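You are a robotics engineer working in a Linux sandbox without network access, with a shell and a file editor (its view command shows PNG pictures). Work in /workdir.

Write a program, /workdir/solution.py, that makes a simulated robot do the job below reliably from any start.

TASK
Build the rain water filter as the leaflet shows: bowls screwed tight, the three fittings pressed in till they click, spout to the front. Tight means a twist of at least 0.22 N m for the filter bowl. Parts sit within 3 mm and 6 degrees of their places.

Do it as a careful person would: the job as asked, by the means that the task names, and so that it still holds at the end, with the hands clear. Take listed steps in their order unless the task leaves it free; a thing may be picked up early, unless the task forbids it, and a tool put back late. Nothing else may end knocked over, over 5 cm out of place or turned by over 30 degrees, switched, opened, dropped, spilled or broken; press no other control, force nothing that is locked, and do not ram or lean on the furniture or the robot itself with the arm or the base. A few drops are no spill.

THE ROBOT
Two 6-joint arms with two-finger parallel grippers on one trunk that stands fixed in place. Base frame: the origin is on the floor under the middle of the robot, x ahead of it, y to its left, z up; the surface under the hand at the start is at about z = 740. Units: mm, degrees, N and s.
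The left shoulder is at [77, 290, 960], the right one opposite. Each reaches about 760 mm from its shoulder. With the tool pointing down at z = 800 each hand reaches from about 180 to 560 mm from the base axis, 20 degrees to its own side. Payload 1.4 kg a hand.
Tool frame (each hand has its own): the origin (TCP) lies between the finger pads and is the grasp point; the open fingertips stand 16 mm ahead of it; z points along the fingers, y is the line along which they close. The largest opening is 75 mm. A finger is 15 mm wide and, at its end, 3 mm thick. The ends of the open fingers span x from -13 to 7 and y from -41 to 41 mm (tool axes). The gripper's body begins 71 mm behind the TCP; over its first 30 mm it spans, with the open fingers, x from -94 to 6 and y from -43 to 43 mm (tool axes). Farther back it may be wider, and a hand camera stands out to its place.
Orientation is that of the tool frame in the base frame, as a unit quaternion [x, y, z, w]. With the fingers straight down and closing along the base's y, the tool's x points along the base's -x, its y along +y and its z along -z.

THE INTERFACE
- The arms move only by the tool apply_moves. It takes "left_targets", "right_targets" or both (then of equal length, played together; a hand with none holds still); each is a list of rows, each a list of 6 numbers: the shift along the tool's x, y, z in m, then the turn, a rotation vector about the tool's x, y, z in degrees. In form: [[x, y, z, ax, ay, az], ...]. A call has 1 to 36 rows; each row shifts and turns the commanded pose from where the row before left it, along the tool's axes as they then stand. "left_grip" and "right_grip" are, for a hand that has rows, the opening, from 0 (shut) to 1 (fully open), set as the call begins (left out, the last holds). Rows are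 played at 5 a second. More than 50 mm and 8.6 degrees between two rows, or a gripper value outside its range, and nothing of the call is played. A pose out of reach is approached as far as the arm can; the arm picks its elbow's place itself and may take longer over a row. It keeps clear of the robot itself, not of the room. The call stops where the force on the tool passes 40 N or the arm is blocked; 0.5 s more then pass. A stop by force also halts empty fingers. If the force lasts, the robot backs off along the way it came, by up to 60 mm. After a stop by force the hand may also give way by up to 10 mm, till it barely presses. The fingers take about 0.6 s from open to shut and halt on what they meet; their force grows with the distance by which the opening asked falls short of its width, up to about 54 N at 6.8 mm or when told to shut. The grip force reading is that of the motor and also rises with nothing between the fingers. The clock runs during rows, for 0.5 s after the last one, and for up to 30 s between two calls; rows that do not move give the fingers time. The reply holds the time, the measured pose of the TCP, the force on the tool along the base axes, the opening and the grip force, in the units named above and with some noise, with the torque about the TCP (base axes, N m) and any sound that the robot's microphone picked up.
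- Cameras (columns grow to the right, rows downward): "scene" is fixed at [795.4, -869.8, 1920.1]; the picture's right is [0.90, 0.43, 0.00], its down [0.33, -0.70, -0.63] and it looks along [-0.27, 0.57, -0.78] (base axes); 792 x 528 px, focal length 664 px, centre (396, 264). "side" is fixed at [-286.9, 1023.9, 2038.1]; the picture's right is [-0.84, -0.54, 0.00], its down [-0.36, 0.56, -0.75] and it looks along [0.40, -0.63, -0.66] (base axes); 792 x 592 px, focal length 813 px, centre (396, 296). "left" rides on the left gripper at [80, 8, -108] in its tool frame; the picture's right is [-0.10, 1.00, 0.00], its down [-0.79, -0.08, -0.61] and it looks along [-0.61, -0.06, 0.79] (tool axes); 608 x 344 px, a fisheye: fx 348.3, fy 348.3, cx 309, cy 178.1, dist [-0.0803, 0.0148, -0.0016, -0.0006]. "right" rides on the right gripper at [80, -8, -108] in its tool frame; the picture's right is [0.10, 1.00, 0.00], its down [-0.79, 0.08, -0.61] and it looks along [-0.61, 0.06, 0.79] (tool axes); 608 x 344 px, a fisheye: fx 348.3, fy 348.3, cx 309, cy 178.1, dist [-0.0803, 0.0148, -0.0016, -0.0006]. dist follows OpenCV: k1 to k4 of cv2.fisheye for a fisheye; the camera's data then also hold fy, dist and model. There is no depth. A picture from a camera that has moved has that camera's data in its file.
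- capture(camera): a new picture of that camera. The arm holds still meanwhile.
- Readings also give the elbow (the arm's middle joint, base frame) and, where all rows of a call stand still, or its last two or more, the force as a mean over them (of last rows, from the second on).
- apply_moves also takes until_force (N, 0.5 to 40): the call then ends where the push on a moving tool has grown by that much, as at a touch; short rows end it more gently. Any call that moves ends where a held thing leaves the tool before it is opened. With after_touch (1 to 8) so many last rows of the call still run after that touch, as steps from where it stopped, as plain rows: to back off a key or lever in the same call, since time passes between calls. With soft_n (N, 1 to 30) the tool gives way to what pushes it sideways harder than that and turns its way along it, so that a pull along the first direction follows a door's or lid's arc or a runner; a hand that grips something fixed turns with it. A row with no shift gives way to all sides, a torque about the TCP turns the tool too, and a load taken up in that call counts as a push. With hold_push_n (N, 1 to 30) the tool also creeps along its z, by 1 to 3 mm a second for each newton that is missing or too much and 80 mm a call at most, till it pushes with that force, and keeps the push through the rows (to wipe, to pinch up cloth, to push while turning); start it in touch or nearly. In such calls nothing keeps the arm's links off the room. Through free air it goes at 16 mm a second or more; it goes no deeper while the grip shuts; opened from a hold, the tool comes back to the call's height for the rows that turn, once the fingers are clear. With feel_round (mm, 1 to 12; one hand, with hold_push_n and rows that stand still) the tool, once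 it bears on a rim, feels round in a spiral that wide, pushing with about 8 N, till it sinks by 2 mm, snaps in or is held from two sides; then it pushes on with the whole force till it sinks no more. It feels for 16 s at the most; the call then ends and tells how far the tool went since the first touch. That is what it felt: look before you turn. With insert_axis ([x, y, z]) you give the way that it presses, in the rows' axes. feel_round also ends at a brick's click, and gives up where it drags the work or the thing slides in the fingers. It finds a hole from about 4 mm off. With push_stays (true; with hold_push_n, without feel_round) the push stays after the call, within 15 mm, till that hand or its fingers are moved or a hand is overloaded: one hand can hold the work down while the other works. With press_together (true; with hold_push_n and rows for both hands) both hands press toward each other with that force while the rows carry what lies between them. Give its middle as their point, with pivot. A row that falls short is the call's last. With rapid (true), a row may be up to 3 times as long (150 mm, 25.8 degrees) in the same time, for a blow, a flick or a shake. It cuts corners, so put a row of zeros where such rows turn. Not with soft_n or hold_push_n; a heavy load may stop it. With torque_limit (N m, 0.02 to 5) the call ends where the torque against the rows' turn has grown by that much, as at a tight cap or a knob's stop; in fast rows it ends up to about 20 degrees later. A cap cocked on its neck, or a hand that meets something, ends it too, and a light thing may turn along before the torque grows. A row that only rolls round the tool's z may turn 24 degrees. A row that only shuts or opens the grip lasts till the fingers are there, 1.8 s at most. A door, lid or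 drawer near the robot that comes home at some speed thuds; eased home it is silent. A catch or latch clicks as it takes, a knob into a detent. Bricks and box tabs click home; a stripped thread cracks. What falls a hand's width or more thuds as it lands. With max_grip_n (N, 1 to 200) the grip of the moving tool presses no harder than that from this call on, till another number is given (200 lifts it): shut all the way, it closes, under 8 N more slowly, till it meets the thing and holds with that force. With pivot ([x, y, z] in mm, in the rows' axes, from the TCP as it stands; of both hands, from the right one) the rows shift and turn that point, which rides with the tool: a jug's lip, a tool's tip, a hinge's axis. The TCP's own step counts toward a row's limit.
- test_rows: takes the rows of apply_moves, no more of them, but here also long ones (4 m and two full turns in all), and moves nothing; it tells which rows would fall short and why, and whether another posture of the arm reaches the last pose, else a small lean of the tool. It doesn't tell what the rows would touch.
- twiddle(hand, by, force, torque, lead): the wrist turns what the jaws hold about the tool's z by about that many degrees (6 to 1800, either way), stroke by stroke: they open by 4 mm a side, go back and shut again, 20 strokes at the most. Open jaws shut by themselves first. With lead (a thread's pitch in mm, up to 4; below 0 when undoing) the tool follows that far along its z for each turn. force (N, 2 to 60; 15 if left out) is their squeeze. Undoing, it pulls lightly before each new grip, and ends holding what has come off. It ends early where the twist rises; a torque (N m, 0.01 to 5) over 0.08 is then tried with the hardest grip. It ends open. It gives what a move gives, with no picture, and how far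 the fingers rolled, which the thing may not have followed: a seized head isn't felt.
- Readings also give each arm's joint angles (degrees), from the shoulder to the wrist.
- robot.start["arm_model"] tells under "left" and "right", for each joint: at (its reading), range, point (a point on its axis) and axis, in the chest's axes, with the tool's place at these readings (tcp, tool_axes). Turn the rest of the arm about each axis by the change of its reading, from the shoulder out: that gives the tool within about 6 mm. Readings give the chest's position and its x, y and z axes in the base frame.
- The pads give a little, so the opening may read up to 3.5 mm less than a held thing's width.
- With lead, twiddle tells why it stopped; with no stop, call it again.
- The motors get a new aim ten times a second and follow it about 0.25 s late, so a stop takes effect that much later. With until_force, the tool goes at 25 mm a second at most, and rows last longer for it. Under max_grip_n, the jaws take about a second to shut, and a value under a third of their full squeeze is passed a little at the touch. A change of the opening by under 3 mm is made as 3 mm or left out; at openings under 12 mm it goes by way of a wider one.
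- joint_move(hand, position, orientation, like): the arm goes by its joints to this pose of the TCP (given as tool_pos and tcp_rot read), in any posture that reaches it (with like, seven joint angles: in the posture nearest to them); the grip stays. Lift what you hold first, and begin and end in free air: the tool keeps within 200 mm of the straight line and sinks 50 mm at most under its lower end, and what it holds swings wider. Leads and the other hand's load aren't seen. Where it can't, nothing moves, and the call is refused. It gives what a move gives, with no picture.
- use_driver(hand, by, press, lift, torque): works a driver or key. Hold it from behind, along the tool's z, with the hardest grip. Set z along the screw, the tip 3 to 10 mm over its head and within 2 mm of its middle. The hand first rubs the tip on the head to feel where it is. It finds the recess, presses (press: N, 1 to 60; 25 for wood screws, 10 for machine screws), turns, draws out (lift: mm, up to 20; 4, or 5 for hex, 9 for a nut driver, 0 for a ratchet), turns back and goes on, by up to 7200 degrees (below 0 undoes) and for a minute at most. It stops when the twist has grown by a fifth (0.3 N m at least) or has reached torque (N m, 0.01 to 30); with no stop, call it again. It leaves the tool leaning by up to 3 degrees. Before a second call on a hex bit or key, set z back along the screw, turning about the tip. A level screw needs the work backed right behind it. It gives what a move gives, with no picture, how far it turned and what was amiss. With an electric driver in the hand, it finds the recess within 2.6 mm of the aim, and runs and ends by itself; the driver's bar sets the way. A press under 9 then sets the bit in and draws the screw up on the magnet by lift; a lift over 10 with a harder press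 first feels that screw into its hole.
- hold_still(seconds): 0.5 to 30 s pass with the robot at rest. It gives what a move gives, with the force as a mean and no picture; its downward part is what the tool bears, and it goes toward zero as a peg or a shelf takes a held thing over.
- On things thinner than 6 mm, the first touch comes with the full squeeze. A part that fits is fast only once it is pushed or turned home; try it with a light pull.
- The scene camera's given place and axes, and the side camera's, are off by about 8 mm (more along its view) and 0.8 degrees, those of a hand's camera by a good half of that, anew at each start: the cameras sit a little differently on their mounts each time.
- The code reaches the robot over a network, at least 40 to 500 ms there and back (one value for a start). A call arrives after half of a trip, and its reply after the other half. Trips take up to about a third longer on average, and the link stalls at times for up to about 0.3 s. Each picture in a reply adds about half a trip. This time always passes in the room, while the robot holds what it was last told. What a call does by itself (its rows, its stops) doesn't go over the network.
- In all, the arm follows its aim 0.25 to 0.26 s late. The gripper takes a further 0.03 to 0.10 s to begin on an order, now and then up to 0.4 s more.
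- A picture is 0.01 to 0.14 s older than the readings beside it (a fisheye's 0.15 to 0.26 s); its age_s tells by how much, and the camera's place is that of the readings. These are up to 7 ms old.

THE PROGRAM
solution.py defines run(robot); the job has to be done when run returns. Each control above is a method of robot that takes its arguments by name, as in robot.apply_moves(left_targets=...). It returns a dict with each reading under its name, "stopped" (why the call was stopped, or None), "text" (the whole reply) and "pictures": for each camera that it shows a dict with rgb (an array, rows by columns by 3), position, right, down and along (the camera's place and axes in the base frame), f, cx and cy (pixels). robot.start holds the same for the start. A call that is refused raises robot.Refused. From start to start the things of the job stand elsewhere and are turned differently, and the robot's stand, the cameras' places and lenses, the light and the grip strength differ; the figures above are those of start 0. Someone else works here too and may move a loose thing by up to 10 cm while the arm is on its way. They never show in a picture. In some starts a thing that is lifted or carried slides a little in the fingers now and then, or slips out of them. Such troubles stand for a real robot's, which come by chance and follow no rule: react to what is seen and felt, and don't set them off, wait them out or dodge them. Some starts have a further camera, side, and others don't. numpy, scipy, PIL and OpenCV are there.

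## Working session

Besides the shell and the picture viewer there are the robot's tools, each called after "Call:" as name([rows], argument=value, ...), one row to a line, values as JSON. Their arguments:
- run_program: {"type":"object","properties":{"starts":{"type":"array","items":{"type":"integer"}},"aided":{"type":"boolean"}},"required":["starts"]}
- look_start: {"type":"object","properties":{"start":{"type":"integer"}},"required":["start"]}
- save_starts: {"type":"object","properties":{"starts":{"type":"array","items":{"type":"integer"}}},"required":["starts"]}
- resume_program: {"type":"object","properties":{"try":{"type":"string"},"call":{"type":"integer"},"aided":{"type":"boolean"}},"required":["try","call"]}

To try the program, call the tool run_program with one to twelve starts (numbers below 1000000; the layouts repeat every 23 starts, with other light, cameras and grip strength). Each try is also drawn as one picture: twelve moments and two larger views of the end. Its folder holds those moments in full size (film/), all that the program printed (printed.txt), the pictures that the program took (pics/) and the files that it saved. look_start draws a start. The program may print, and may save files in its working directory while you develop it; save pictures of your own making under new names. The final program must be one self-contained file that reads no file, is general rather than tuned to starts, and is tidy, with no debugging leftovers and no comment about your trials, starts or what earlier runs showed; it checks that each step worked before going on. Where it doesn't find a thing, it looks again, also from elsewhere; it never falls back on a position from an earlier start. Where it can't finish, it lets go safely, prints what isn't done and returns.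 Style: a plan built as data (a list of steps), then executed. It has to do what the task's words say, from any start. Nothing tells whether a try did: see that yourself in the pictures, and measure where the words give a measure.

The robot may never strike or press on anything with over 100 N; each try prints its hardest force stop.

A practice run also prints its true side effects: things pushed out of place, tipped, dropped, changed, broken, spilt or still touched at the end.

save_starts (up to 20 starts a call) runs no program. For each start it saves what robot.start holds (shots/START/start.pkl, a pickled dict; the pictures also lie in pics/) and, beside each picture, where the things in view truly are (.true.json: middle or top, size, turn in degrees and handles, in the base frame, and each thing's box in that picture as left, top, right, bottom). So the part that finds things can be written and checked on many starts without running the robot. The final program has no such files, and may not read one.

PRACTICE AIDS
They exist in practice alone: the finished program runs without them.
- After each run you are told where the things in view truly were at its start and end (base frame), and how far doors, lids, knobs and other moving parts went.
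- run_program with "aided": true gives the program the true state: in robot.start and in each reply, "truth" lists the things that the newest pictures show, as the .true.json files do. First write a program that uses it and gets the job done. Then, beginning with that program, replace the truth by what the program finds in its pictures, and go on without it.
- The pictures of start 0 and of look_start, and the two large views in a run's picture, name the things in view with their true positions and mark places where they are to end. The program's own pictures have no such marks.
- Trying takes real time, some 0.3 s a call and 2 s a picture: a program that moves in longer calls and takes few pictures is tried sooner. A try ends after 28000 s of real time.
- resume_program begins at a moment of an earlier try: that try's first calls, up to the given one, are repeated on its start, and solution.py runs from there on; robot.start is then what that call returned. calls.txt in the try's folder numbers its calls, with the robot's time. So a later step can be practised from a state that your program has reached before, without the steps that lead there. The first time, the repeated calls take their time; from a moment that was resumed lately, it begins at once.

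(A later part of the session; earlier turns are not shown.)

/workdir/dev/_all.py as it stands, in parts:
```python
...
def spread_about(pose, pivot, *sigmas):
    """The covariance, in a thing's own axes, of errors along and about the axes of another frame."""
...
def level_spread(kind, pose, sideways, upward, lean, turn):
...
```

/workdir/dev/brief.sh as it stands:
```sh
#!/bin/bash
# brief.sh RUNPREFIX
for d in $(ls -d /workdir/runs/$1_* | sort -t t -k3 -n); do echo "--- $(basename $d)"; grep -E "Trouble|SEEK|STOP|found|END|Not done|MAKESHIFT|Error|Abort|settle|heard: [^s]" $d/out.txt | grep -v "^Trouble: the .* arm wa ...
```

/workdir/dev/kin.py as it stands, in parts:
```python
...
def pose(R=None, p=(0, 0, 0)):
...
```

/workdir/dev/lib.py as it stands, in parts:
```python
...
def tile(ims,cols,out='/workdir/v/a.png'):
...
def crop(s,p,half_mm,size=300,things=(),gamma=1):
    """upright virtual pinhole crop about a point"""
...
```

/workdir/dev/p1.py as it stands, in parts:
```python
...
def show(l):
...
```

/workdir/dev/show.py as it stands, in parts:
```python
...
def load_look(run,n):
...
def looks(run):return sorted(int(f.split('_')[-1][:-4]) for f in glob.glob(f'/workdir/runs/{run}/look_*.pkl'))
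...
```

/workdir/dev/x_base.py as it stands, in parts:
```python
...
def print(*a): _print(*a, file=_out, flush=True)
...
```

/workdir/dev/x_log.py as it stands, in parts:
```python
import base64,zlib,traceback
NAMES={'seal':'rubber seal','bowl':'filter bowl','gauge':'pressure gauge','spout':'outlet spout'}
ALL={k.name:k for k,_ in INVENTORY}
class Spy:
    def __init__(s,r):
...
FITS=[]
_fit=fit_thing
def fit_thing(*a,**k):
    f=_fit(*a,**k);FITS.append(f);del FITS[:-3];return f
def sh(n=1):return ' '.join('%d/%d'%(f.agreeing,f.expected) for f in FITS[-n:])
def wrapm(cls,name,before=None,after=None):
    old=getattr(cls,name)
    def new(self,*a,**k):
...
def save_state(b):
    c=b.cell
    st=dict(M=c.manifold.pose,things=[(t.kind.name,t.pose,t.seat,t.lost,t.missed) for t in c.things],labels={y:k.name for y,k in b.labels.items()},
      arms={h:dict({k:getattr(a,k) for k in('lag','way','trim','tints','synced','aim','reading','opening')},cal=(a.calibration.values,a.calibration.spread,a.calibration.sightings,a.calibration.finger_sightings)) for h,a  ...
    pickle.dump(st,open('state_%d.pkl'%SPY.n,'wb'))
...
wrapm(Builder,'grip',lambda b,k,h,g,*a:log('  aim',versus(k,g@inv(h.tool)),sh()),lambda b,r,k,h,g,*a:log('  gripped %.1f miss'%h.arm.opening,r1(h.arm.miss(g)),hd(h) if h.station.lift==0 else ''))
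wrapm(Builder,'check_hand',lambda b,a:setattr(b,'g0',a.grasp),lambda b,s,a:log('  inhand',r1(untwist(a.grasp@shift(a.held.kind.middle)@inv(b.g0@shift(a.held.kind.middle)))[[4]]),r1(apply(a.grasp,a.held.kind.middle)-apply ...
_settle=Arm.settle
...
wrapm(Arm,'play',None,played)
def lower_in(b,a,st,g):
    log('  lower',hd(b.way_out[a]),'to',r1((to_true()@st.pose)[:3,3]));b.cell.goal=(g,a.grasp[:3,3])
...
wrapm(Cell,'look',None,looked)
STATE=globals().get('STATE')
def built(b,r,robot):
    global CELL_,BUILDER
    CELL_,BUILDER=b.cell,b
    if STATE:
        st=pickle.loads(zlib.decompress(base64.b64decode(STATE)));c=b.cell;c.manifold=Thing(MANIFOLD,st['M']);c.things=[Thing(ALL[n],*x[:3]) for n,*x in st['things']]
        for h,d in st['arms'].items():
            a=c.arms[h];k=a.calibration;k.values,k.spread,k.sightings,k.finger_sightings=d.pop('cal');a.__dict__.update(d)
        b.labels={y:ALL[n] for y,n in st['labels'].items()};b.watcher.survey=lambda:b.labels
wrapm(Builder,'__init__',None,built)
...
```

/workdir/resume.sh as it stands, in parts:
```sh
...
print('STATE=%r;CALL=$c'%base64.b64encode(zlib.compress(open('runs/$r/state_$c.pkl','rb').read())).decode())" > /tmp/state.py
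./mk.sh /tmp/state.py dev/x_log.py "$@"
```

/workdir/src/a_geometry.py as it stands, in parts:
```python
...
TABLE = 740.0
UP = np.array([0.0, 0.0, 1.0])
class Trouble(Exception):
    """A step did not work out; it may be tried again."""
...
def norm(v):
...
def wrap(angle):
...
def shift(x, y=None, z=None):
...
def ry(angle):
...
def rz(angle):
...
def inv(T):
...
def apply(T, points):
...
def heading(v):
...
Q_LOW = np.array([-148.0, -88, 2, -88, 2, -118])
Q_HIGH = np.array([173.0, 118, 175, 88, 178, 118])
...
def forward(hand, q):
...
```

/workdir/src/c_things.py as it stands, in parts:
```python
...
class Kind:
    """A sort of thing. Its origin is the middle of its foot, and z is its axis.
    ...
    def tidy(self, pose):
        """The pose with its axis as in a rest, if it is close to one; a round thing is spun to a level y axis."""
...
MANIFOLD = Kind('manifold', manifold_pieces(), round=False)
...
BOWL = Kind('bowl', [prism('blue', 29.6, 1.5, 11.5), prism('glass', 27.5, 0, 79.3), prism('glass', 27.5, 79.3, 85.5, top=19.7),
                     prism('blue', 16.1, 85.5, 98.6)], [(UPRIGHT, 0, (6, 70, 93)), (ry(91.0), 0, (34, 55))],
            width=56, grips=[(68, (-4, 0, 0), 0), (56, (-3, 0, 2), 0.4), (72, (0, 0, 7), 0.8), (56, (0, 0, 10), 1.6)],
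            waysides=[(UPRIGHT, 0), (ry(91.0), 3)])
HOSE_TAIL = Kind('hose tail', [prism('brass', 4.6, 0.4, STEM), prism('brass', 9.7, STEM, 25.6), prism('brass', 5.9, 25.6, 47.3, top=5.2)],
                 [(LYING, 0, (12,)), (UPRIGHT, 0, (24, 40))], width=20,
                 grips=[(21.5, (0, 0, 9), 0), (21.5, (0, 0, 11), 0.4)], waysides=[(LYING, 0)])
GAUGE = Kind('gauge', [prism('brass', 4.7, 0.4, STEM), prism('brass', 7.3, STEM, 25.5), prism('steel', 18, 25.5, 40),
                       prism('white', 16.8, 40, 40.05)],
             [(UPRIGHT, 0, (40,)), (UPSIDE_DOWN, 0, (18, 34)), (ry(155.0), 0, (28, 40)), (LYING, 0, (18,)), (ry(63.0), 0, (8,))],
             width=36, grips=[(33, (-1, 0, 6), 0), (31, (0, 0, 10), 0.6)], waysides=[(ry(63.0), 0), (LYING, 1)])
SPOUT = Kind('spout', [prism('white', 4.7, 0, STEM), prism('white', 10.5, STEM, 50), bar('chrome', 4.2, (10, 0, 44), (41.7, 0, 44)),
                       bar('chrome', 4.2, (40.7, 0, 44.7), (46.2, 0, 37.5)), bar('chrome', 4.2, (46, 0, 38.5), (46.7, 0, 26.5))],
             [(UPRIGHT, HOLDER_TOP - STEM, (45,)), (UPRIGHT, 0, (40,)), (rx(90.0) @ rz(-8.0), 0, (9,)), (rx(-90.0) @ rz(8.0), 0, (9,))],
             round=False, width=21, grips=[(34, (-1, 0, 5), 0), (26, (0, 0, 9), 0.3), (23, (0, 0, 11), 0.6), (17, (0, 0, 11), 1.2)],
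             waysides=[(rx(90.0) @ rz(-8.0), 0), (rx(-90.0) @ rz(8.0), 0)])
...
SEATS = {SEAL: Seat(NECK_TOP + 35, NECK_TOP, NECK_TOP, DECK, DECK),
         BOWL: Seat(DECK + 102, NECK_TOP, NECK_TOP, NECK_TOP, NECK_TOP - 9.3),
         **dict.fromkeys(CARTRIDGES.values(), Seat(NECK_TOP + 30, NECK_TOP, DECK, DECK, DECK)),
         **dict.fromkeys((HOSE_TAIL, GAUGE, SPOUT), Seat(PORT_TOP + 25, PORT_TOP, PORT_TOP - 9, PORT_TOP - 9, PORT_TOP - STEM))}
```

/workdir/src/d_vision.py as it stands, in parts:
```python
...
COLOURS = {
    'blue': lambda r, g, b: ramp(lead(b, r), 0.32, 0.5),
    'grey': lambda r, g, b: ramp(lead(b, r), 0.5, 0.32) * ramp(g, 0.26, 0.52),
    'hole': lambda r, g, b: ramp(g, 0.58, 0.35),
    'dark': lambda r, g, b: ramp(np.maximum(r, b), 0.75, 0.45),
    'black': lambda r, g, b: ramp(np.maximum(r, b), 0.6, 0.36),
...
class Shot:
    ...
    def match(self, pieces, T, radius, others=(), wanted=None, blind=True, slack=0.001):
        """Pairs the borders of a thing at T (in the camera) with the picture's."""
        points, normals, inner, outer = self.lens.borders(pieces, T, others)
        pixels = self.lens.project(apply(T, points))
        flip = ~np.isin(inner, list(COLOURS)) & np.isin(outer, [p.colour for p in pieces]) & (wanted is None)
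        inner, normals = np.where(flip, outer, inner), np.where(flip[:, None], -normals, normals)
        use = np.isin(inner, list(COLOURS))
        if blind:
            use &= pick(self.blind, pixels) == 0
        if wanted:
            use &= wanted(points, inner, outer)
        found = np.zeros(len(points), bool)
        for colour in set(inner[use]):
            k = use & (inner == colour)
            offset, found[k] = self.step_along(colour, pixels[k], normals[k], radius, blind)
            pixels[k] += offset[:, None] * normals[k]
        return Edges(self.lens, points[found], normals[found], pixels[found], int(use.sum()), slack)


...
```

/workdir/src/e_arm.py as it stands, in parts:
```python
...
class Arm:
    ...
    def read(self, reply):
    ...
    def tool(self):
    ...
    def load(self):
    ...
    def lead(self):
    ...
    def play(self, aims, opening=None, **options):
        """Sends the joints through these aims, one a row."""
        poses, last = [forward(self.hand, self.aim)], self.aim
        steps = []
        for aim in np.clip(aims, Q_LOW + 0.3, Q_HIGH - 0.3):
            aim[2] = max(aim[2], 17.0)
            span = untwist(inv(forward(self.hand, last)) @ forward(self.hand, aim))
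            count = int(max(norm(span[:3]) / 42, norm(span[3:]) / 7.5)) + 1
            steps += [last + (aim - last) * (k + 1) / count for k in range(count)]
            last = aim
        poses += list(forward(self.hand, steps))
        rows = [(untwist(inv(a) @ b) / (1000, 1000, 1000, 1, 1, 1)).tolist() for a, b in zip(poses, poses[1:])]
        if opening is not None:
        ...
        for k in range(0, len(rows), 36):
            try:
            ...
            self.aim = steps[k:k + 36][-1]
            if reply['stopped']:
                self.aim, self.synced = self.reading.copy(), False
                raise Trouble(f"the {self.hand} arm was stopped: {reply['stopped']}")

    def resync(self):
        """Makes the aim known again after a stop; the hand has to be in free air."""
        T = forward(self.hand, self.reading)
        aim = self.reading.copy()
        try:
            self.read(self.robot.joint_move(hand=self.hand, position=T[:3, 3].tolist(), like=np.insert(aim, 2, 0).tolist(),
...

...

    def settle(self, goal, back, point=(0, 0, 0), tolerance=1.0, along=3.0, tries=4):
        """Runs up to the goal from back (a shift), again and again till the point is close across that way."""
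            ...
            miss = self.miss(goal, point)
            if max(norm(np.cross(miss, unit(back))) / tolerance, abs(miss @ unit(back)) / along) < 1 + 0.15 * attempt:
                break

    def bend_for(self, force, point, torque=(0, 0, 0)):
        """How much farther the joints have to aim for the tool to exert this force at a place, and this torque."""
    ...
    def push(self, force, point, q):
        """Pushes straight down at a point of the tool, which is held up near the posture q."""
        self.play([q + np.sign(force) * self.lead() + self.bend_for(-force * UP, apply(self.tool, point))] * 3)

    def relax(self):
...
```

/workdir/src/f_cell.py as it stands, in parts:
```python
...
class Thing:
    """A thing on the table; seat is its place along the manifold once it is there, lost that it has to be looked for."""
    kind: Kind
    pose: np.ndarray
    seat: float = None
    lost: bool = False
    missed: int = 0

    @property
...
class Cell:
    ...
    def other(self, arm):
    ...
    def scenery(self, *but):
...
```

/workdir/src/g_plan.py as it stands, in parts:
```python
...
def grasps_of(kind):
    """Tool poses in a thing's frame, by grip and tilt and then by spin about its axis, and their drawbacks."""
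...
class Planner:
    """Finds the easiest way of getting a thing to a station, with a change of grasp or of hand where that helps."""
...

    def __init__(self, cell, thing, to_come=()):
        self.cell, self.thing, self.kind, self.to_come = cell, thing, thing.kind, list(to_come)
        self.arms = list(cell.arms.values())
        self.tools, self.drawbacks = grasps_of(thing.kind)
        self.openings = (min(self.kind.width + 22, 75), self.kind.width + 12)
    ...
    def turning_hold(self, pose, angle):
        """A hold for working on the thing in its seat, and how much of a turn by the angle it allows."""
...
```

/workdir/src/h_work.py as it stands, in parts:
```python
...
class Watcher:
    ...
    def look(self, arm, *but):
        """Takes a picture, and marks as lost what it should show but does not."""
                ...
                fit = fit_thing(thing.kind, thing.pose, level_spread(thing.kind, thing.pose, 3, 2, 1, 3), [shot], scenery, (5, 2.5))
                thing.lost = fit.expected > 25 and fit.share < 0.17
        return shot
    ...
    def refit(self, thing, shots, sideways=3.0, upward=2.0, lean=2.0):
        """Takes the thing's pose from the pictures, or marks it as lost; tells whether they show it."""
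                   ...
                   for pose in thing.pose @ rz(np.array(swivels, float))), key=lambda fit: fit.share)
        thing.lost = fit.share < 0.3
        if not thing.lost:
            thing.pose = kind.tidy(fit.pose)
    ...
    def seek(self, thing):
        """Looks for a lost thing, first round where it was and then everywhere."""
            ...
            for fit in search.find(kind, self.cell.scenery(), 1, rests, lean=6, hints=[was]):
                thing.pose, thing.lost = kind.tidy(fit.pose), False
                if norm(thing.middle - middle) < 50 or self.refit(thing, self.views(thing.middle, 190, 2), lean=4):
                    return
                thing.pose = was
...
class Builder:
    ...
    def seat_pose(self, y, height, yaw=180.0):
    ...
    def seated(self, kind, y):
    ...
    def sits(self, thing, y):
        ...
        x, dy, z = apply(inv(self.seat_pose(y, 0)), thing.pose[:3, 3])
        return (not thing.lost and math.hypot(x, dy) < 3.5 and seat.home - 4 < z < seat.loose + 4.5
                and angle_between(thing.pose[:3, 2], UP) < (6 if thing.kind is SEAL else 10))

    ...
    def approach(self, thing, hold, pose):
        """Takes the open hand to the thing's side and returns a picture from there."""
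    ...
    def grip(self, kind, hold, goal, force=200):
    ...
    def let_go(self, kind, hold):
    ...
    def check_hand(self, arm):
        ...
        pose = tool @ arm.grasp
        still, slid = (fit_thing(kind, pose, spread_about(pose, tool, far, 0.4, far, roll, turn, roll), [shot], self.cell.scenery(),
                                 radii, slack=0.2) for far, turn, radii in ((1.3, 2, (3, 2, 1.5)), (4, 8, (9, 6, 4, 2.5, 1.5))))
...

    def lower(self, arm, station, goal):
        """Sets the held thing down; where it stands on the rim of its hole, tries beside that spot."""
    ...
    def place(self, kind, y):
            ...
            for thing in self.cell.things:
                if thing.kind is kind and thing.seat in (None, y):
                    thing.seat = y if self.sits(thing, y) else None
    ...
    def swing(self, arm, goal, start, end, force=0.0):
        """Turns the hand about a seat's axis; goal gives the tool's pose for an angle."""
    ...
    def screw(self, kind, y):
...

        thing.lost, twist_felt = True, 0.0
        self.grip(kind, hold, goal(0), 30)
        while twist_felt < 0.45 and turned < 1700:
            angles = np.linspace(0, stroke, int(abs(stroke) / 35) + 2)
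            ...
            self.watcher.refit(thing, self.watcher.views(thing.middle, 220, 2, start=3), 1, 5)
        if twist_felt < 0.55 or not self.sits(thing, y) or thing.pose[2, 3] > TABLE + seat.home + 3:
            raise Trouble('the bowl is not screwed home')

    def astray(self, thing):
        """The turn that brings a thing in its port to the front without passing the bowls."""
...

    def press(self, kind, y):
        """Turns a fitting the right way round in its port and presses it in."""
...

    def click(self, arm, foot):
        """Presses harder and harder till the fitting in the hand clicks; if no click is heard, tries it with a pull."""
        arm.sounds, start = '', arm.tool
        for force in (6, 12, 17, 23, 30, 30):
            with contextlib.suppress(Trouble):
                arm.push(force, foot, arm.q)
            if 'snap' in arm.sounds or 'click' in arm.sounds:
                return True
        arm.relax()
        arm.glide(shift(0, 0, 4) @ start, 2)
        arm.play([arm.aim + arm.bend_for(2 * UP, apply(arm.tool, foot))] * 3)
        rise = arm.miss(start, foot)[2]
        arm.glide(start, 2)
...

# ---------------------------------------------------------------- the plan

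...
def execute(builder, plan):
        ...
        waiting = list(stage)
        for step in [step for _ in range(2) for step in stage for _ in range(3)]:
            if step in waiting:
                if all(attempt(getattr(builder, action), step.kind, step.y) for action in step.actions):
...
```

```bash
cd /workdir; awk '$1+0>=560 && $1+0<=625' runs/020_start8/out.txt | cut -c1-200; sed -n '/== press spout/,$p' runs/020_start5/out.txt | cut -c1-200
```

```text
 561 1510   gripped 18.6 miss [0.7,-0.1,-0.6] 
 564 1519   inhand [0.1] [0.3,0.0,0.1] 18/37 18/37 o18.6 at[330,364,792] tilt90 | true-est[1.9,-3.2,2.0] tilt89 bias None
 564 1519   lower l q[-7,24,133,25,111,82] tilt22 roll0 o42 to [325.0,336.2,749.8]
 568 1530    down [0.7,1.7,-1.2] F [0.2,1.1,3.0]
 573 1538   confirm at[322,362,750] tilt90 | true-est[1.6,-2.8,0.3] tilt90 49/65
 573 1538  take hose tail l q[-37,49,108,50,59,47] tilt37 roll0 o42
 579 1558   aim at[323,361,749] tilt90 | true-est[1.2,-2.0,0.5] tilt90 105/139
 583 1570    settle [[0.4,4.8,-0.3],[2.0,3.1,-0.3],[0.5,1.7,-0.2],[2.1,2.7,-0.2]] F [-1.5,-1.9,3.2]
 584 1572   gripped 18.3 miss [1.8,2.8,-0.2] 
 588 1585   inhand [0.2] [0.9,0.1,-0.9] 44/77 39/74 o18.3 at[537,160,832] tilt1 | true-est[0.6,-0.1,-0.7] tilt2 bias [0.6,0.3,0.4]
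 588 1585   lower l q[14,36,116,-21,81,-7] tilt52 roll0 o42 to [540.0,157.0,776.9]
 592 1596    settle [[0.7,2.0,1.0],[-0.8,0.6,-1.1],[-2.0,-0.7,-0.3],[-1.5,1.3,-2.2]] F [-1.0,1.5,3.1]
 594 1601    push 3 [0.2,198.5,36.3] F [-0.5,1.1,6.6]
 594 1601    down [-0.5,1.2,-1.1] F [-0.5,1.1,6.6]
 599 1609   confirm at[540,157,800] tilt0 | true-est[-0.0,-0.1,-0.5] tilt0 48/67
 599 1609 == press hose tail 197.0 cpu73
 603 1621   aim at[540,158,799] tilt0 | true-est[-0.4,-0.6,-0.0] tilt0 48/67
 607 1632   gripped 18.3 miss [-1.3,-1.1,-0.6] l q[8,62,53,68,80,97] tilt7 roll0 o42
 608 1634    push 6 [-1.5,197.1,33.6] F [0.5,1.5,8.4]
 609 1635    push 12 [-1.9,197.9,32.5] F [4.3,1.3,15.8]
 610 1637    push 17 [-2.4,198.6,32.0] F [-2.9,1.7,19.9]
 611 1638    push 23 [-4.8,199.3,28.9] F [-4.7,2.1,26.0]
 612 1640 STOP stopped in row 3 (left hand): the arm was blocked (hand on something outside); the commanded pose is now the measured one
 613 1642 STOP stopped in row 6 (left hand): the arm was blocked (hand on something outside); the commanded pose is now the measured one
 621 1656 == place gauge 150.0 cpu74
 621 1656  take gauge r q[6,50,87,5,86,-6] tilt37 roll0 o58
 669 1624 == press spout -178.0 cpu86
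 669 1624   astray 21.2 at[470,-163,804] tilt4 yaw-111 | true-est[-0.4,2.9,-3.1] tilt3 yaw-113 41/99
 672 1636   aim at[471,-161,804] tilt0 yaw-111 | true-est[-0.6,1.0,-2.8] tilt3 yaw-113 41/99
 676 1646   gripped 19.6 miss [-0.3,0.6,-0.0] r q[12,55,62,64,89,52] tilt0 roll0 o43
 678 1648   astray 5.5 at[469,-170,805] tilt2 yaw-95 | true-est[-0.0,3.0,-0.3] tilt1 yaw-91 13/99
 680 1650   astray -0.1 at[469,-172,804] tilt1 yaw-89 | true-est[0.3,2.6,-3.4] tilt1 yaw-86 15/103
 681 1651    push 6 [-0.5,-177.8,38.1] F [6.2,1.0,3.6]
 682 1652    push 12 [-0.2,-178.0,37.7] F [3.8,0.0,8.6]
 683 1654    push 17 [-0.1,-178.4,36.6] F [3.6,0.5,13.5]
 684 1655 heard: snap
 684 1655    push 23 [-0.2,-178.9,34.8] F [3.5,0.1,19.0]
The filter is built.
 689 1668 END pics 87 cpu88
```

```bash
cd /workdir; export OMP_NUM_THREADS=1; cat > dev/t31.py <<'E'
import sys;sys.argv=['x'];__name__='x'
exec(open('/workdir/dev/show.py').read())
import re
def cases():
    for f in sorted(glob.glob('/workdir/runs/*/out.txt')):
        run=f.split('/')[-2]
        if run<'019':continue
        L=looks(run);prev=''
        for l in open(f):
            if 'astray' in l and '== press' not in prev and 'found' not in prev and int(l.split()[0]) in L:yield run,int(l.split()[0])
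            prev=l
C=list(cases());C=[c for c in C if c[0]!='019_start10']+[c for c in C if c[0]=='019_start10'][:3]
ims=[];DATA=[]
for run,n in C:
    s=load_look(run,n);M=s.d['M'];t=[t for t in s.d['truth'] if t['name']=='outlet spout'][0];yaw=t['yaw']
    P=M@shift(0,-178,35.5)@rz(yaw-90.);others=[(MANIFOLD.pieces,M)]+[(k.pieces,p) for k,p in s.things if k is not SPOUT]
    DATA.append((run,n,s,P,others,t))
if __name__=='x' and not os.environ.get('Q'):
  for run,n,s,P,others,t in DATA:
    im=crop(s,apply(P,(18,0,35)),42,300,[(SPOUT.pieces,P)]);cv2.putText(im,'%s %d %.1f'%(run[4:],n,t['yaw']),(3,14),0,.5,(255,255,0));ims.append(im)
  tile(ims[:12],4)
E
python3 dev/t31.py
```

```text
(no output)
```

View /workdir/v/a.png

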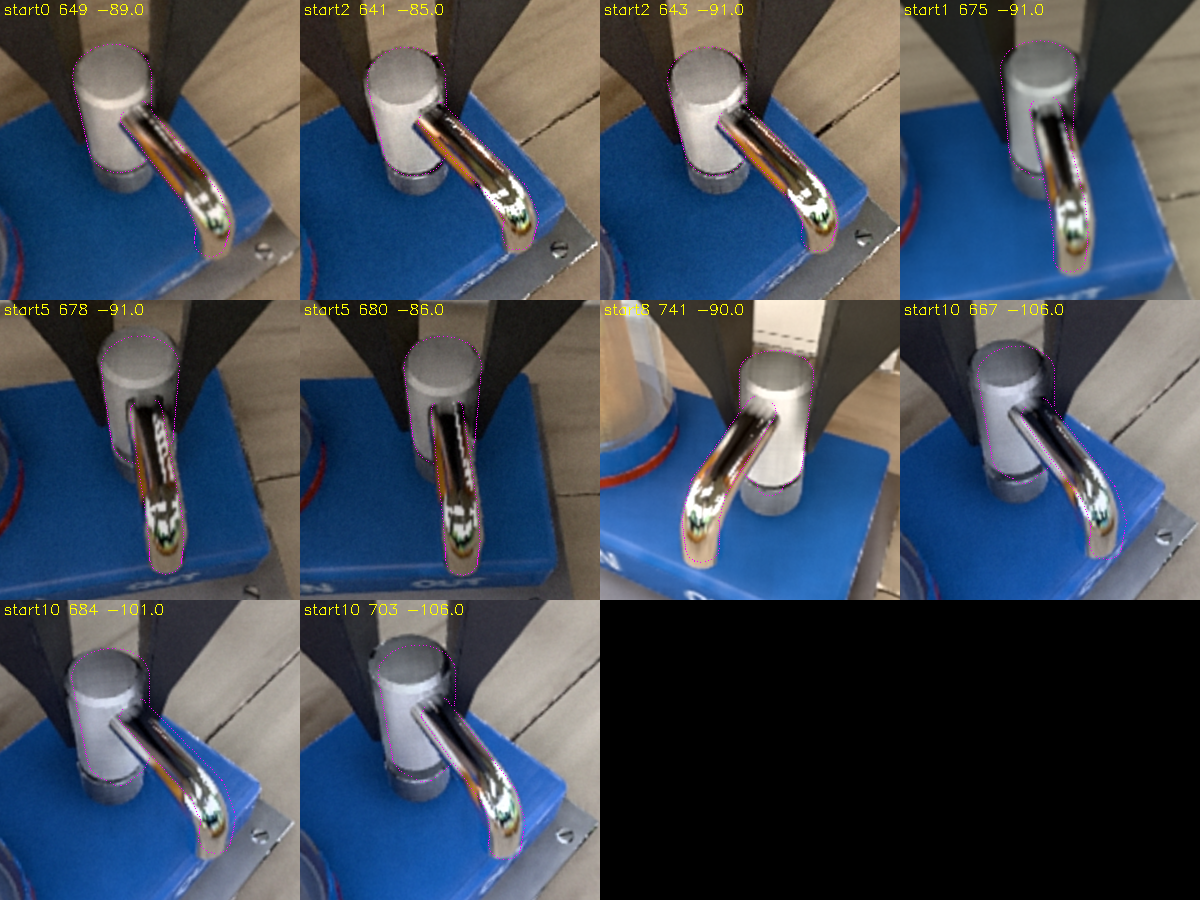

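```bash
cd /workdir; export OMP_NUM_THREADS=1; cat > dev/t32.py <<'E'
import os;os.environ['Q']='1'
exec(open('/workdir/dev/t31.py').read().replace("[:3]","[:6]"))
for run,n,s,P,others,t in DATA:
    out=[]
    for d,dz in ((-7,2),(0,0),(7,2)):
        p=shift(0,0,dz)@P@rz(float(d));f=fit_thing(SPOUT,p,level_spread(SPOUT,p,.8,2,2,6),[s],others)
        out.append('%5.1f z%4.1f %d/%d'%(wrap(heading((inv(P)@f.pose)[:3,0])),f.pose[2,3]-P[2,3],f.agreeing,f.expected))
    print(run,n,' | '.join(out))
E
python3 dev/t32.py; python3 - <<'E'
f='/workdir/src/d_vision.py';s=open(f).read()
a="""        flip = ~np.isin(inner, list(COLOURS)) & np.isin(outer, [p.colour for p in pieces]) & (wanted is None)
"""
b="""        flip = ~np.isin(inner, list(COLOURS)) & np.isin(outer, [p.colour for p in pieces])
        flip = (flip | (np.isin(inner, ('chrome', 'steel', 'white')) & (outer == 'blue'))) & (wanted is None)
"""
assert a in s;open(f,'w').write(s.replace(a,b))
E
echo; python3 dev/t32.py
```

```text
019_start0 649   1.8 z 1.5 31/115 |   0.1 z 0.7 43/98 |   0.3 z 0.5 48/99
019_start2 641   0.2 z 2.2 59/100 |  -0.2 z 1.8 54/102 |   8.6 z 1.9 26/98
019_start2 643  -0.1 z 1.6 44/101 |  -0.5 z 0.4 50/97 |  -0.5 z 0.2 55/102
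020_start1 675  -8.3 z 0.6 16/106 |  -0.5 z 1.2 59/99 |  -1.1 z 1.4 59/100
020_start5 678   1.3 z 3.6 23/124 |  -1.0 z 2.5 40/106 |  -2.2 z 2.9 43/112
020_start5 680   0.3 z 2.3 42/116 |  -1.4 z 1.4 48/109 |  -1.6 z 0.9 48/112
020_start8 741  -0.9 z 0.5 58/113 |  -1.0 z 0.9 61/109 |  -1.7 z 2.1 40/117
019_start10 667  -0.1 z 3.6 50/113 |  -0.5 z 1.2 46/117 |  11.2 z 3.2 21/112
019_start10 684  -0.7 z 1.9 49/113 |  -1.7 z-0.6 42/114 |   8.9 z 1.5 23/102
019_start10 703   0.8 z 3.6 43/110 |  -1.3 z 1.5 39/115 |  -2.3 z 1.2 41/129
019_start10 722   0.2 z 5.0 41/114 |  -0.9 z 2.1 39/112 |  -1.8 z 1.3 39/123
019_start10 738  -0.1 z 3.4 47/114 |   1.0 z 1.5 50/113 |  -0.3 z 0.6 42/116
019_start10 757   1.3 z 2.8 34/116 |   1.1 z 0.7 49/111 |   1.4 z 0.4 39/113

019_start0 649   2.9 z 3.0 45/116 |   1.4 z 1.0 40/97 |   1.0 z 0.9 47/98
019_start2 641  -0.3 z 2.6 54/101 |   0.3 z 1.2 60/103 |  -0.3 z 1.4 62/105
019_start2 643   0.4 z 2.2 53/100 |   0.4 z 1.0 51/98 |  -0.3 z 0.7 53/103
020_start1 675  -7.9 z 0.8 17/105 |  -0.6 z 1.5 63/99 |  -1.0 z 1.6 59/99
020_start5 678   1.2 z 5.2 35/126 |  -2.3 z 3.4 45/108 |  -2.6 z 3.4 44/109
020_start5 680   0.0 z 1.5 45/115 |  -1.2 z 1.4 54/111 |  -1.5 z 1.1 49/111
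020_start8 741  -0.7 z 0.9 55/111 |  -0.7 z 1.2 67/107 |  -2.6 z 2.5 42/116
019_start10 667  -0.0 z 3.7 54/113 |  -0.1 z 1.5 48/116 |  -2.0 z 0.6 44/127
019_start10 684   0.2 z 2.2 47/116 |  -1.5 z-0.5 38/114 |   9.4 z 1.3 14/101
019_start10 703   0.9 z 4.9 45/115 |  -0.7 z 2.0 43/115 |  -2.3 z 1.1 42/127
019_start10 722   0.4 z 5.5 45/113 |  -0.1 z 2.6 41/109 |  -1.0 z 1.5 43/121
019_start10 738   0.9 z 3.7 52/115 |   1.0 z 1.5 50/114 |  -0.2 z 0.7 46/116
019_start10 757   1.1 z 3.4 40/115 |   0.8 z 1.4 45/109 |   1.3 z 0.4 37/111
```

```bash
cd /workdir; python3 - <<'E'
def sub(f,a,b,n=1):
    s=open(f).read();assert s.count(a)>=1,(f,a);open(f,'w').write(s.replace(a,b) if n==0 else s.replace(a,b,n))
g='src/g_plan.py';h='src/h_work.py';e='src/e_arm.py';c='src/f_cell.py';t='src/c_things.py'
sub(e,'''            if reply['stopped']:
                self.aim, self.synced = self.reading.copy(), False
                raise Trouble(f"the {self.hand} arm was stopped: {reply['stopped']}")
''','''            if reply['stopped'] or 'out of reach' in reply['text']:
                self.aim, self.synced = self.reading.copy(), False
                raise Trouble(f"the {self.hand} arm was stopped: {reply['stopped'] or 'it fell short'}")
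''')
sub(e,'''        T = forward(self.hand, self.reading)
        aim = self.reading.copy()
''','''        aim = np.clip(self.reading, Q_LOW + 2, Q_HIGH - 2)
        T = forward(self.hand, aim)
''')
sub(e,'''        self.play([q + np.sign(force) * self.lead() + self.bend_for(-force * UP, apply(self.tool, point))] * 3)
''','''        bend = self.bend_for(-force * UP, apply(self.tool, point))
        way = np.where(np.abs(bend) > 0.4, np.sign(bend), self.way)
        self.trim[way != self.way], self.way = 0, way
        self.play([q + self.lead() + bend] * 3)
''')
sub(e,"along=3.0, tries=4)","along=3.0, tries=6)")
sub(e,"< 1 + 0.15 * attempt","< 1 + 0.3 * attempt")
sub(c,'''    """A thing on the table; seat is its place along the manifold once it is there, lost that it has to be looked for."""
    kind: Kind
    pose: np.ndarray
    seat: float = None
    lost: bool = False
    missed: int = 0
''','''    """A thing on the table.

    Seat is its place along the manifold once it is there. It is lost while it has to be looked for, faint if it
    shows badly in pictures, threaded once it is being screwed on, and fast once it is tight or has clicked.
    """
    kind: Kind
    pose: np.ndarray
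    seat: float = None
    lost: bool = False
    missed: int = 0
    faint: bool = False
    threaded: bool = False
    fast: bool = False

    def shows_in(self, fit):
        return fit.share > (0.2 if self.kind is BOWL else 0.3) * (0.6 if self.faint else 1)
''')
sub(h,"        thing.lost = fit.share < 0.3\n","        thing.lost = not thing.shows_in(fit)\n")
sub(h,"thing.lost = fit.expected > 25 and fit.share < 0.17","thing.lost = fit.expected > 25 and fit.share < (0.08 if thing.faint else 0.15)")
sub(h,'''                thing.pose, thing.lost = kind.tidy(fit.pose), False
''','''                thing.pose, thing.lost = kind.tidy(fit.pose), False
                thing.faint = norm(thing.middle - middle) < 4
''')
sub(h,'''        return (not thing.lost and math.hypot(x, dy) < 3.5 and seat.home - 4 < z < seat.loose + 4.5
''','''        lowest = seat.loose if thing.kind is BOWL and not thing.threaded else seat.home
        return (not thing.lost and math.hypot(x, dy) < 3.5 and lowest - 4.5 < z < seat.loose + 4.5
''')
sub(h,"if thing.kind is kind and thing.seat in (None, y):","if thing.kind is kind and thing.seat in (None, y) and not thing.fast:")
sub(h,"        thing.lost, twist_felt = True, 0.0\n","        thing.lost, thing.threaded, twist_felt = True, True, 0.0\n")
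sub(h,'''        if twist_felt < 0.55 or not self.sits(thing, y) or thing.pose[2, 3] > TABLE + seat.home + 3:
            raise Trouble('the bowl is not screwed home')
''','''        thing.fast = twist_felt > 0.55 and self.sits(thing, y) and thing.pose[2, 3] < TABLE + seat.home + 3
        if not thing.fast:
            thing.threaded = twist_felt > 0.45
            raise Trouble('the bowl is not screwed home')
''')
sub(h,"while twist_felt < 0.45 and turned < 1700:","while twist_felt < 0.45 and turned < 1500:")
s=open(h).read();i=s.index('    def click(');j=s.index('# ---------------------------------------------------------------- the plan')
s=s[:i]+'''    def click(self, arm, foot):
        """Presses harder and harder till the fitting in the hand clicks."""
        arm.sounds, posture = '', arm.q
        for force in (6, 12, 17, 22, 26, 30):
            with contextlib.suppress(Trouble):
                arm.push(force, foot, posture)
            if 'snap' in arm.sounds or 'click' in arm.sounds:
                return True
        return False


'''+s[j:]
i=s.index('    def press(');j=s.index('    def click(')
s=s[:i]+'''    def swivel(self, arm, thing, goal, turn):
        """Turns the spout in the hand till the pictures show it facing the front; tells whether they do."""
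        start, y = 0.0, thing.seat
        for _ in range(5):
            self.swing(arm, goal, start, turn, 1.5)
            thing.pose = self.seat_pose(y, SEATS[SPOUT].home + 2, 180 - self.astray(thing) + turn - start)
            if not self.watcher.refit(thing, [self.cell.look(arm)], 0.8, 1.2):
                return False
            start, turn = turn, turn + self.astray(thing)
            if not 1.5 < abs(turn - start) < 20:
                break
        return abs(turn - start) < 2.5

    def press(self, kind, y):
        """Turns a fitting the right way round in its port and presses it in."""
        thing, seat, part = self.seated(kind, y), SEATS[kind], BARB if kind is HOSE_TAIL else kind
        for _ in range(4):
            wanted = self.astray(thing)
            pose = self.seat_pose(y, np.clip(thing.pose[2, 3] - TABLE, seat.home + 1, seat.loose + 1), 180 - wanted)
            hold, turn = Planner(self.cell, thing, part=part).turning_hold(pose, wanted)
            arm = hold.arm
            pose = self.approach(thing, hold, pose).bias @ pose
            thing.lost = True
            self.grip(part, hold, pose @ hold.tool)
            ready = kind.round or self.swivel(arm, thing, lambda angle: pose @ rz(angle) @ hold.tool, turn)
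            thing.fast = ready and self.click(arm, inv(hold.tool)[:3, 3])
            self.let_go(part, hold)
            if thing.fast:
                thing.pose, thing.lost = self.seat_pose(y, seat.home), False
                return
            self.watcher.seek(thing)
            if ready or not self.sits(thing, y):
                break
        raise Trouble(f'the {kind.name} has not clicked home')

'''+s[j:]
i=s.index('        still, slid = (');j=s.index('    def lower(')
s=s[:i]+'''
        def fit_from(start, far, turn, radii):
            spread = spread_about(start, tool, far, 0.4, far, roll, turn, roll)
            return fit_thing(kind, start, spread, [shot], self.cell.scenery(), radii, slack=0.2)

        def likelier(fit, other, factor):
            return other if other.agreeing > factor * fit.agreeing + 5 and other.share > fit.share else fit

        wide = (4, 8, (9, 6, 4, 2.5, 1.5))
        fit = likelier(fit_from(pose, 1.3, 2, (3, 2, 1.5)), fit_from(pose, *wide), 1.15)
        if fit.share < 0.33:
            ways = (pose[:3, 2], tool[:3, 2])
            slid = [shift(far * way) @ pose for way in ways for far in (-22, -11, 11, 22)]
            slid += [tool @ ry(turn) @ arm.grasp for turn in (-32.0, -16.0, 16.0, 32.0)]
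            fit = likelier(fit, max((fit_from(start, *wide) for start in slid), key=lambda other: other.share), 1.4)
        if fit.share > 0.2:
            arm.grasp = inv(tool) @ fit.pose
        return shot

'''+s[j:]
s=s.replace('''        for step in [step for _ in range(2) for step in stage for _ in range(3)]:
''','''        for step in [step for _ in range(2) for step in stage for _ in range(3)]:
''')
open(h,'w').write(s)
sub(g,'''    def __init__(self, cell, thing, to_come=()):
        self.cell, self.thing, self.kind, self.to_come = cell, thing, thing.kind, list(to_come)
''','''    def __init__(self, cell, thing, to_come=(), part=None):
        self.cell, self.thing, self.kind, self.to_come = cell, thing, part or thing.kind, list(to_come)
''')
sub(g,"grasps_of(thing.kind)","grasps_of(self.kind)")
sub(t,"GAUGE = Kind(","BARB = Kind(\"hose tail's barb\", HOSE_TAIL.pieces, width=12, grips=[(35, (0, 0, 9), 0), (37, (0, 0, 9), 0.3)])\nGAUGE = Kind(")
x='dev/x_log.py'
sub(x,"(t.kind.name,t.pose,t.seat,t.lost,t.missed)","(t.kind.name,t.pose,t.seat,t.lost,t.missed,t.faint,t.threaded,t.fast)")
sub(x,"Thing(ALL[n],*x[:3])","Thing(ALL[n],*x)")
sub(x,"        b.labels={y:ALL","""        for t in c.things:
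            if t.kind is BOWL and t.seat is not None and len(st['things'][0])<6 and np.allclose(t.pose,b.seat_pose(t.seat,SEATS[BOWL].home)):t.fast=True
        b.labels={y:ALL""")
sub(x,"def lower_in(","""def skipping(name):
    old=getattr(Builder,name)
    setattr(Builder,name,lambda b,k,y:None if STATE and b.seated(k,y) and (b.seated(k,y).fast or k not in(BOWL,HOSE_TAIL,GAUGE,SPOUT)) else old(b,k,y))
def lower_in(""")
sub(x,"STATE=globals().get('STATE')","STATE=globals().get('STATE')\nfor _n in('clear','place','screw','press'):skipping(_n)")
sub(x,"def sh(n=1):return ' '.join('%d/%d'%(f.agreeing,f.expected) for f in FITS[-n:])","def sh(n=1):\n    r=' '.join('%d/%d'%(f.agreeing,f.expected) for f in (FITS if n>1 else [max(FITS[-(5 if SW[0] else 1):],key=lambda f:f.share)] if FITS else [])[-n:]);return r\nSW=[0]")
sub(x,"f=_fit(*a,**k);FITS.append(f);del FITS[:-3];return f","f=_fit(*a,**k);FITS.append(f);SW[0]=a[0] is SPOUT and a[1][2,2]>.9;del FITS[:-14];return f")
sub(x,"wrapm(Builder,'check_hand',lambda b,a:setattr(b,'g0',a.grasp)","wrapm(Builder,'check_hand',lambda b,a:setattr(b,'g0',a.grasp)")
E
sed -i "s/Trouble|SEEK/Trouble|TEXT|OFF|SEEK/" dev/brief.sh; ./resume.sh 020_start9 417
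```

```text
(no output)
```

Call:
resume_program(try="020_start9", call=417, aided=true)

```text
start 9: the program ran to its end; ended at 2413 s after 486 calls; force stops 0; side effects: none; picture: runs/022_start9/film.png
truly, at the start (base frame, mm): rubber seal middle [349.0, 260.0, 759.0], turned -76.0 degrees; pleated cartridge middle [629.0, 204.0, 781.0], turned -161.0 degrees; rubber seal middle [370.0, 173.0, 759.0], turned -76.0 degrees; carbon cartridge middle [395.0, 371.0, 781.0], turned -39.0 degrees; rubber seal middle [392.0, 85.0, 759.0], turned -76.0 degrees; resin cartridge middle [547.0, 248.0, 781.0], turned 117.0 degrees; filter bowl middle [635.0, -348.0, 789.0], turned -108.0 degrees; filter bowl middle [550.0, -492.0, 768.0], turned 92.0 degrees; filter bowl middle [461.0, -358.0, 768.0], turned 19.0 degrees; hose tail middle [435.0, -141.0, 750.0], turned -5.0 degrees; pressure gauge middle [636.0, 2.0, 760.0], turned 97.0 degrees; outlet spout middle [377.0, -227.0, 748.0], turned -21.0 degrees; seal rest middle [370.0, 173.0, 748.0], turned -76.0 degrees; fittings holder middle [359.0, -132.0, 751.0], turned -57.0 degrees
truly, at the end (base frame, mm): rubber seal middle [540.0, 45.0, 775.0], turned 123.0 degrees; pleated cartridge middle [540.0, 44.0, 813.0], turned -168.0 degrees; rubber seal middle [540.0, -50.0, 775.0], turned -100.0 degrees; carbon cartridge middle [540.0, -51.0, 813.0], turned -143.0 degrees; rubber seal middle [540.0, -145.0, 775.0], turned -105.0 degrees; resin cartridge middle [541.0, -145.0, 813.0], turned 83.0 degrees; filter bowl middle [540.0, 45.0, 827.0], turned -108.0 degrees; filter bowl middle [540.0, -50.0, 827.0], turned 169.0 degrees; filter bowl middle [540.0, -145.0, 827.0],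 turned 168.0 degrees; hose tail middle [540.0, 157.0, 798.0], turned 146.0 degrees; pressure gauge middle [540.0, 110.0, 794.0], turned -20.0 degrees; outlet spout middle [519.0, -218.0, 800.0], turned -89.0 degrees; seal rest middle [367.0, 170.0, 748.0], turned -76.0 degrees; fittings holder middle [362.0, -131.0, 751.0], turned -56.0 degrees
```

```bash
cd /workdir; grep -v -E "swing|gripped|  aim" runs/022_start9/out.txt | cut -c1-175 | head -100
```

```text
 418 1130 == clear hose tail 197.0 cpu1
 418 1130 == clear gauge 150.0 cpu1
 418 1130 == clear spout -178.0 cpu2
 418 1130 == place bowl -105.0 cpu2
 418 1130  take bowl r q[-3,68,51,72,96,-23] tilt16 roll0 o75
 419 1140 TEXT right joints allow a turn about the tool's z of: [140.0, -90.0]
 429 1169   inhand [-2.3] [1.3,0.4,-0.3] 78/244 25/246 o54.7 at[537,-149,917] tilt2 | true-est[-2.4,-1.5,-0.2] tilt1 bias None
 429 1169   lower r q[26,33,132,-61,115,6] tilt75 roll0 o75 to [540.0,-145.0,786.8]
 438 1196    down [1.7,0.1,1.3] F [1.1,-0.4,4.1]
 443 1204  SEEK bowl at[540,-145,836] tilt0 | true-est[0.0,0.0,-9.1] tilt0 10/162
 449 1220   found at[540,-145,828] tilt0 | true-est[-0.1,0.4,-0.9] tilt0 244/422
 449 1220   confirm at[540,-145,828] tilt0 | true-est[-0.1,0.4,-0.9] tilt0 244/422
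 449 1220  take bowl r q[19,43,77,36,94,10] tilt22 roll0 o75
 457 1242   inhand [-2.9] [1.8,-0.3,-1.9] 70/216 86/222 o54.6 at[534,-148,921] tilt1 | true-est[2.6,-0.4,-1.0] tilt1 bias [0.4,0.1,0.4]
 457 1242   lower r q[19,42,75,38,97,17] tilt22 roll0 o75 to [540.0,-145.0,786.8]
 460 1251    settle [[3.8,0.8,-8.1],[1.6,-0.2,-7.1],[0.2,-0.1,-3.0]] F [13.8,3.7,2.4]
 467 1272    settle [[2.1,0.9,-2.8],[-4.0,-2.7,-3.3],[-2.8,-0.4,-5.0],[-2.9,-0.3,-4.7],[-2.7,-0.2,-4.5],[1.4,-1.2,-3.2]] F [3.4,-0.1,0.7]
 468 1274    down [1.8,-0.3,1.4] F [7.0,0.8,4.6]
 473 1282   confirm at[540,-145,829] tilt0 | true-est[0.0,-0.1,-2.4] tilt0 57/148
 473 1282  take bowl r q[19,43,76,38,98,20] tilt22 roll0 o75
 482 1305   inhand [-2.3] [1.6,-0.0,-0.2] 75/217 85/218 o55.0 at[538,-145,915] tilt1 | true-est[1.8,0.6,-0.1] tilt1 bias [0.6,0.1,0.7]
 482 1305   lower r q[19,42,76,38,97,17] tilt22 roll0 o75 to [540.0,-145.0,786.8]
 488 1324    down [-2.0,0.3,-0.6] F [2.9,-0.0,5.3]
 493 1332   confirm at[540,-145,836] tilt0 | true-est[-0.0,0.0,0.4] tilt0 62/163
 493 1332 == screw bowl -105.0 cpu10
 583 1565   turned -1113.0 free torque [10.0,12.0,15.0]
 583 1565 == place hose tail 197.0 cpu12
 583 1565  take hose tail r q[29,46,91,40,89,-57] tilt0 roll0 o42
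 596 1607   inhand [1.5] [-0.2,-0.2,-0.7] 40/59 43/60 o18.6 at[380,-398,789] tilt88 | true-est[0.8,2.4,-0.5] tilt90 bias None
 596 1607   lower r q[-10,34,115,28,90,-71] tilt0 roll0 o42 to [396.9,-379.3,749.8]
 601 1622    down [-0.1,0.7,0.2] F [0.9,0.1,5.2]
 606 1630   confirm at[384,-398,750] tilt90 | true-est[0.6,0.7,0.0] tilt90 59/70
 606 1630  take hose tail r q[-42,44,117,26,54,74] tilt37 roll0 o42
 617 1668   inhand [0.0] [0.0,0.0,0.0] 11/80 18/60 o18.6 at[540,153,831] tilt1 | true-est[-0.5,-0.1,-0.1] tilt2 bias [0.0,1.3,-0.0]
 617 1668   lower r q[49,64,60,4,110,16] tilt53 roll0 o42 to [540.0,157.0,776.9]
 620 1678    settle [[2.3,-4.4,-0.7],[0.2,-2.2,-0.6],[0.6,-0.4,2.5]] F [1.3,0.4,3.7]
 622 1683    push 3 [-0.7,199.0,34.8] F [3.8,3.1,4.0]
 622 1683    down [-0.8,0.6,-2.1] F [3.8,3.1,4.0]
 627 1692   confirm at[540,158,801] tilt0 | true-est[0.2,-0.7,-2.2] tilt0 34/51
 627 1692 == press hose tail 197.0 cpu16
 629 1701 TEXT left joints allow a turn about the tool's z of: [120.0, -120.0]
 637 1722    push 6 [-2.6,195.0,35.4] F [7.5,-0.8,9.9]
 638 1724    push 12 [-3.7,195.9,33.8] F [-4.5,1.2,13.2]
 639 1725    push 17 [-4.5,195.7,32.8] F [-5.8,1.0,17.9]
 640 1727 heard: snap
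 640 1727    push 22 [-6.8,196.2,29.5] F [-2.3,0.5,22.4]
 644 1735 == place gauge 150.0 cpu17
 644 1735  take gauge l q[41,39,113,-11,77,-13] tilt40 roll0 o58
 658 1782   inhand [-10.4] [-3.3,0.1,-0.0] 45/94 60/95 o35.0 at[543,111,832] tilt11 | true-est[1.6,-2.7,-0.2] tilt3 bias None
 660 1784   inhand [-0.4] [0.4,0.1,-0.7] 58/87 58/90 o35.0 at[539,108,827] tilt1 | true-est[2.6,-2.5,-0.2] tilt10 bias None
 660 1784   lower l q[8,59,66,51,58,101] tilt32 roll0 o58 to [540.0,110.0,776.9]
 664 1795    push 3 [1.4,149.8,45.6] F [2.8,0.7,6.3]
 669 1808    push 3 [3.6,148.6,45.9] F [-5.8,1.5,5.4]
 676 1827    push 3 [-0.7,150.1,45.7] F [1.1,0.3,5.6]
 680 1837    push 3 [2.8,151.8,45.9] F [-5.6,0.9,6.2]
 684 1847    push 3 [-0.5,148.6,45.9] F [-1.3,1.1,5.8]
 689 1860    push 3 [3.4,149.5,46.1] F [-2.6,0.2,4.4]
 697 1882    push 3 [3.4,147.5,46.2] F [0.1,1.3,5.7]
 702 1895    push 3 [5.3,149.2,45.9] F [-1.4,1.2,5.2]
 705 1902    push 3 [-2.4,150.5,45.1] F [-5.6,1.4,5.6]
 711 1918    push 3 [3.8,150.9,46.1] F [2.0,0.5,5.7]
 716 1932    settle [[0.2,4.4,-5.9],[-4.3,1.2,-4.4],[-1.5,-1.2,-4.5],[-1.3,-0.3,-4.4],[-0.1,-0.1,-3.5]] F [6.6,0.0,-0.6]
 718 1937    push 3 [-0.5,146.8,45.4] F [2.6,-0.2,2.5]
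 724 1953    push 3 [4.7,148.4,46.3] F [1.0,0.8,5.0]
 731 1971    push 3 [-1.5,152.5,44.8] F [5.3,0.3,2.2]
 736 1984    push 3 [2.4,153.2,45.7] F [-4.4,1.0,5.1]
 741 1997    settle [[-3.3,0.9,-4.5],[-1.7,1.0,-4.5],[0.3,-0.2,-4.1],[1.6,1.1,-1.6],[-0.3,-0.1,-3.9]] F [5.7,0.6,-0.9]
 743 2001    push 3 [-2.2,147.0,45.7] F [6.8,0.5,2.4]
 750 2020    push 3 [2.1,146.4,45.9] F [0.5,0.7,5.4]
 757 2038    push 3 [1.7,154.0,45.7] F [0.9,0.4,1.7]
 763 2054    push 3 [0.5,154.4,44.6] F [2.1,0.2,4.8]
 767 2064    push 3 [2.0,145.5,44.8] F [-5.3,1.0,3.2]
Trouble: the gauge does not go into its hole.
 767 2064  recover
 772 2081   inhand [-0.1] [0.0,0.1,0.1] 27/44 34/47 o34.7 at[400,448,808] tilt64 | true-est[-1.7,-0.9,-0.8] tilt52 bias None
 772 2081   lower l q[-31,27,126,12,66,-56] tilt29 roll0 o58 to [400.6,431.0,744.6]
 778 2098    down [-1.4,-1.3,2.5] F [-0.7,-0.8,6.7]
 783 2107   confirm at[382,436,754] tilt63 | true-est[-0.2,-0.1,-0.9] tilt61 35/56
 784 2109 == place gauge 150.0 cpu23
 784 2109  take gauge l q[-36,26,132,3,56,-59] tilt40 roll0 o58
 796 2140   inhand [-2.5] [0.3,0.1,0.3] 50/98 47/103 o36.0 at[546,104,840] tilt3 | true-est[-0.4,-0.0,-0.7] tilt9 bias None
 796 2140   lower l q[10,58,62,56,68,103] tilt22 roll0 o58 to [540.0,110.0,776.9]
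 802 2158    settle [[1.9,-3.7,5.0],[3.7,0.6,1.2],[2.4,1.7,0.6],[-1.8,-0.4,-4.0],[-1.0,1.5,-3.8],[-0.4,0.7,-4.6]] F [6.6,0.2,0.5]
 804 2162    push 3 [0.6,150.0,44.9] F [4.8,0.8,4.5]
 808 2172    push 3 [1.5,151.4,42.4] F [0.8,1.1,3.7]
 813 2186    settle [[-3.0,1.3,-4.1],[-7.3,-0.0,-4.0],[1.8,1.1,-4.4],[-0.0,0.1,-4.1],[-0.9,-0.4,-4.0]] F [9.0,-0.1,-0.3]
 815 2190    push 3 [1.8,152.6,43.2] F [8.7,-2.8,2.3]
 822 2209    push 3 [2.1,152.4,37.7] F [5.1,-2.6,4.3]
 822 2209    down [2.1,2.4,0.8] F [5.1,-2.6,4.3]
 827 2217   confirm at[540,110,797] tilt0 | true-est[0.3,0.2,-2.2] tilt0 70/97
 827 2217 == press gauge 150.0 cpu25
 830 2225    OFF l aim [15.4,58.6,57.3,62.9,81.6,107.0] d [0.4,-1.4,5.5,-2.9,-1.2,0.3] F [0.1,0.8,2.8] 9
 835 2237    OFF l aim [15.6,60.9,58.4,66.9,85.1,106.8] d [0.4,0.5,5.3,1.1,2.3,0.3] F [-2.3,1.0,6.3] 3
 835 2237    push 6 [-2.9,149.1,37.0] F [-2.3,1.0,6.3]
 836 2239    push 12 [-3.6,149.5,35.6] F [-0.2,0.4,11.2]
 837 2240 heard: snap
 837 2240    push 17 [-3.8,150.1,33.6] F [4.0,-0.3,17.0]
 841 2249 == place spout -178.0 cpu25
 841 2249  take spout r q[1,20,152,-21,51,-63] tilt45 roll-7 o33
 857 2301   inhand [6.3] [0.8,0.0,2.9] 43/114 102/151 o19.4 at[522,-209,836] tilt6 yaw-103 | true-est[0.2,-3.1,-0.8] tilt1 yaw-104 bias None
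```

```bash
cd /workdir; export OMP_NUM_THREADS=1; python3 dev/show.py 022_start9 gauge 40 650 658 660 772 787 790 796; python3 - <<'E'
import pickle
d=pickle.load(open('/workdir/runs/022_start9/look_658.pkl','rb'));print([t for t in d['truth'] if 'gauge' in t['name']])
E
awk '$1+0>=644 && $1+0<=658 || $1+0>=784 && $1+0<=796' runs/022_start9/out.txt | grep -E "aim|gripped"
```

```text
[{'name': 'pressure gauge', 'centre': [545.0, 108.0, 832.0], 'size': [36.0, 36.0, 40.0], 'yaw': 4.0, 'tilt': 3, 'foot_top_z': [811.0, 853.0]}]
 649 1752   aim at[405,-40,753] tilt63 | true-est[0.1,0.3,0.1] tilt61 69/94
 654 1766   gripped 35.0 miss [-1.6,-1.5,-0.1] 
 788 2115   aim at[381,435,754] tilt63 | true-est[0.6,0.7,-0.6] tilt61 83/110
 792 2126   gripped 36.0 miss [-0.6,-1.7,-0.6] 
```

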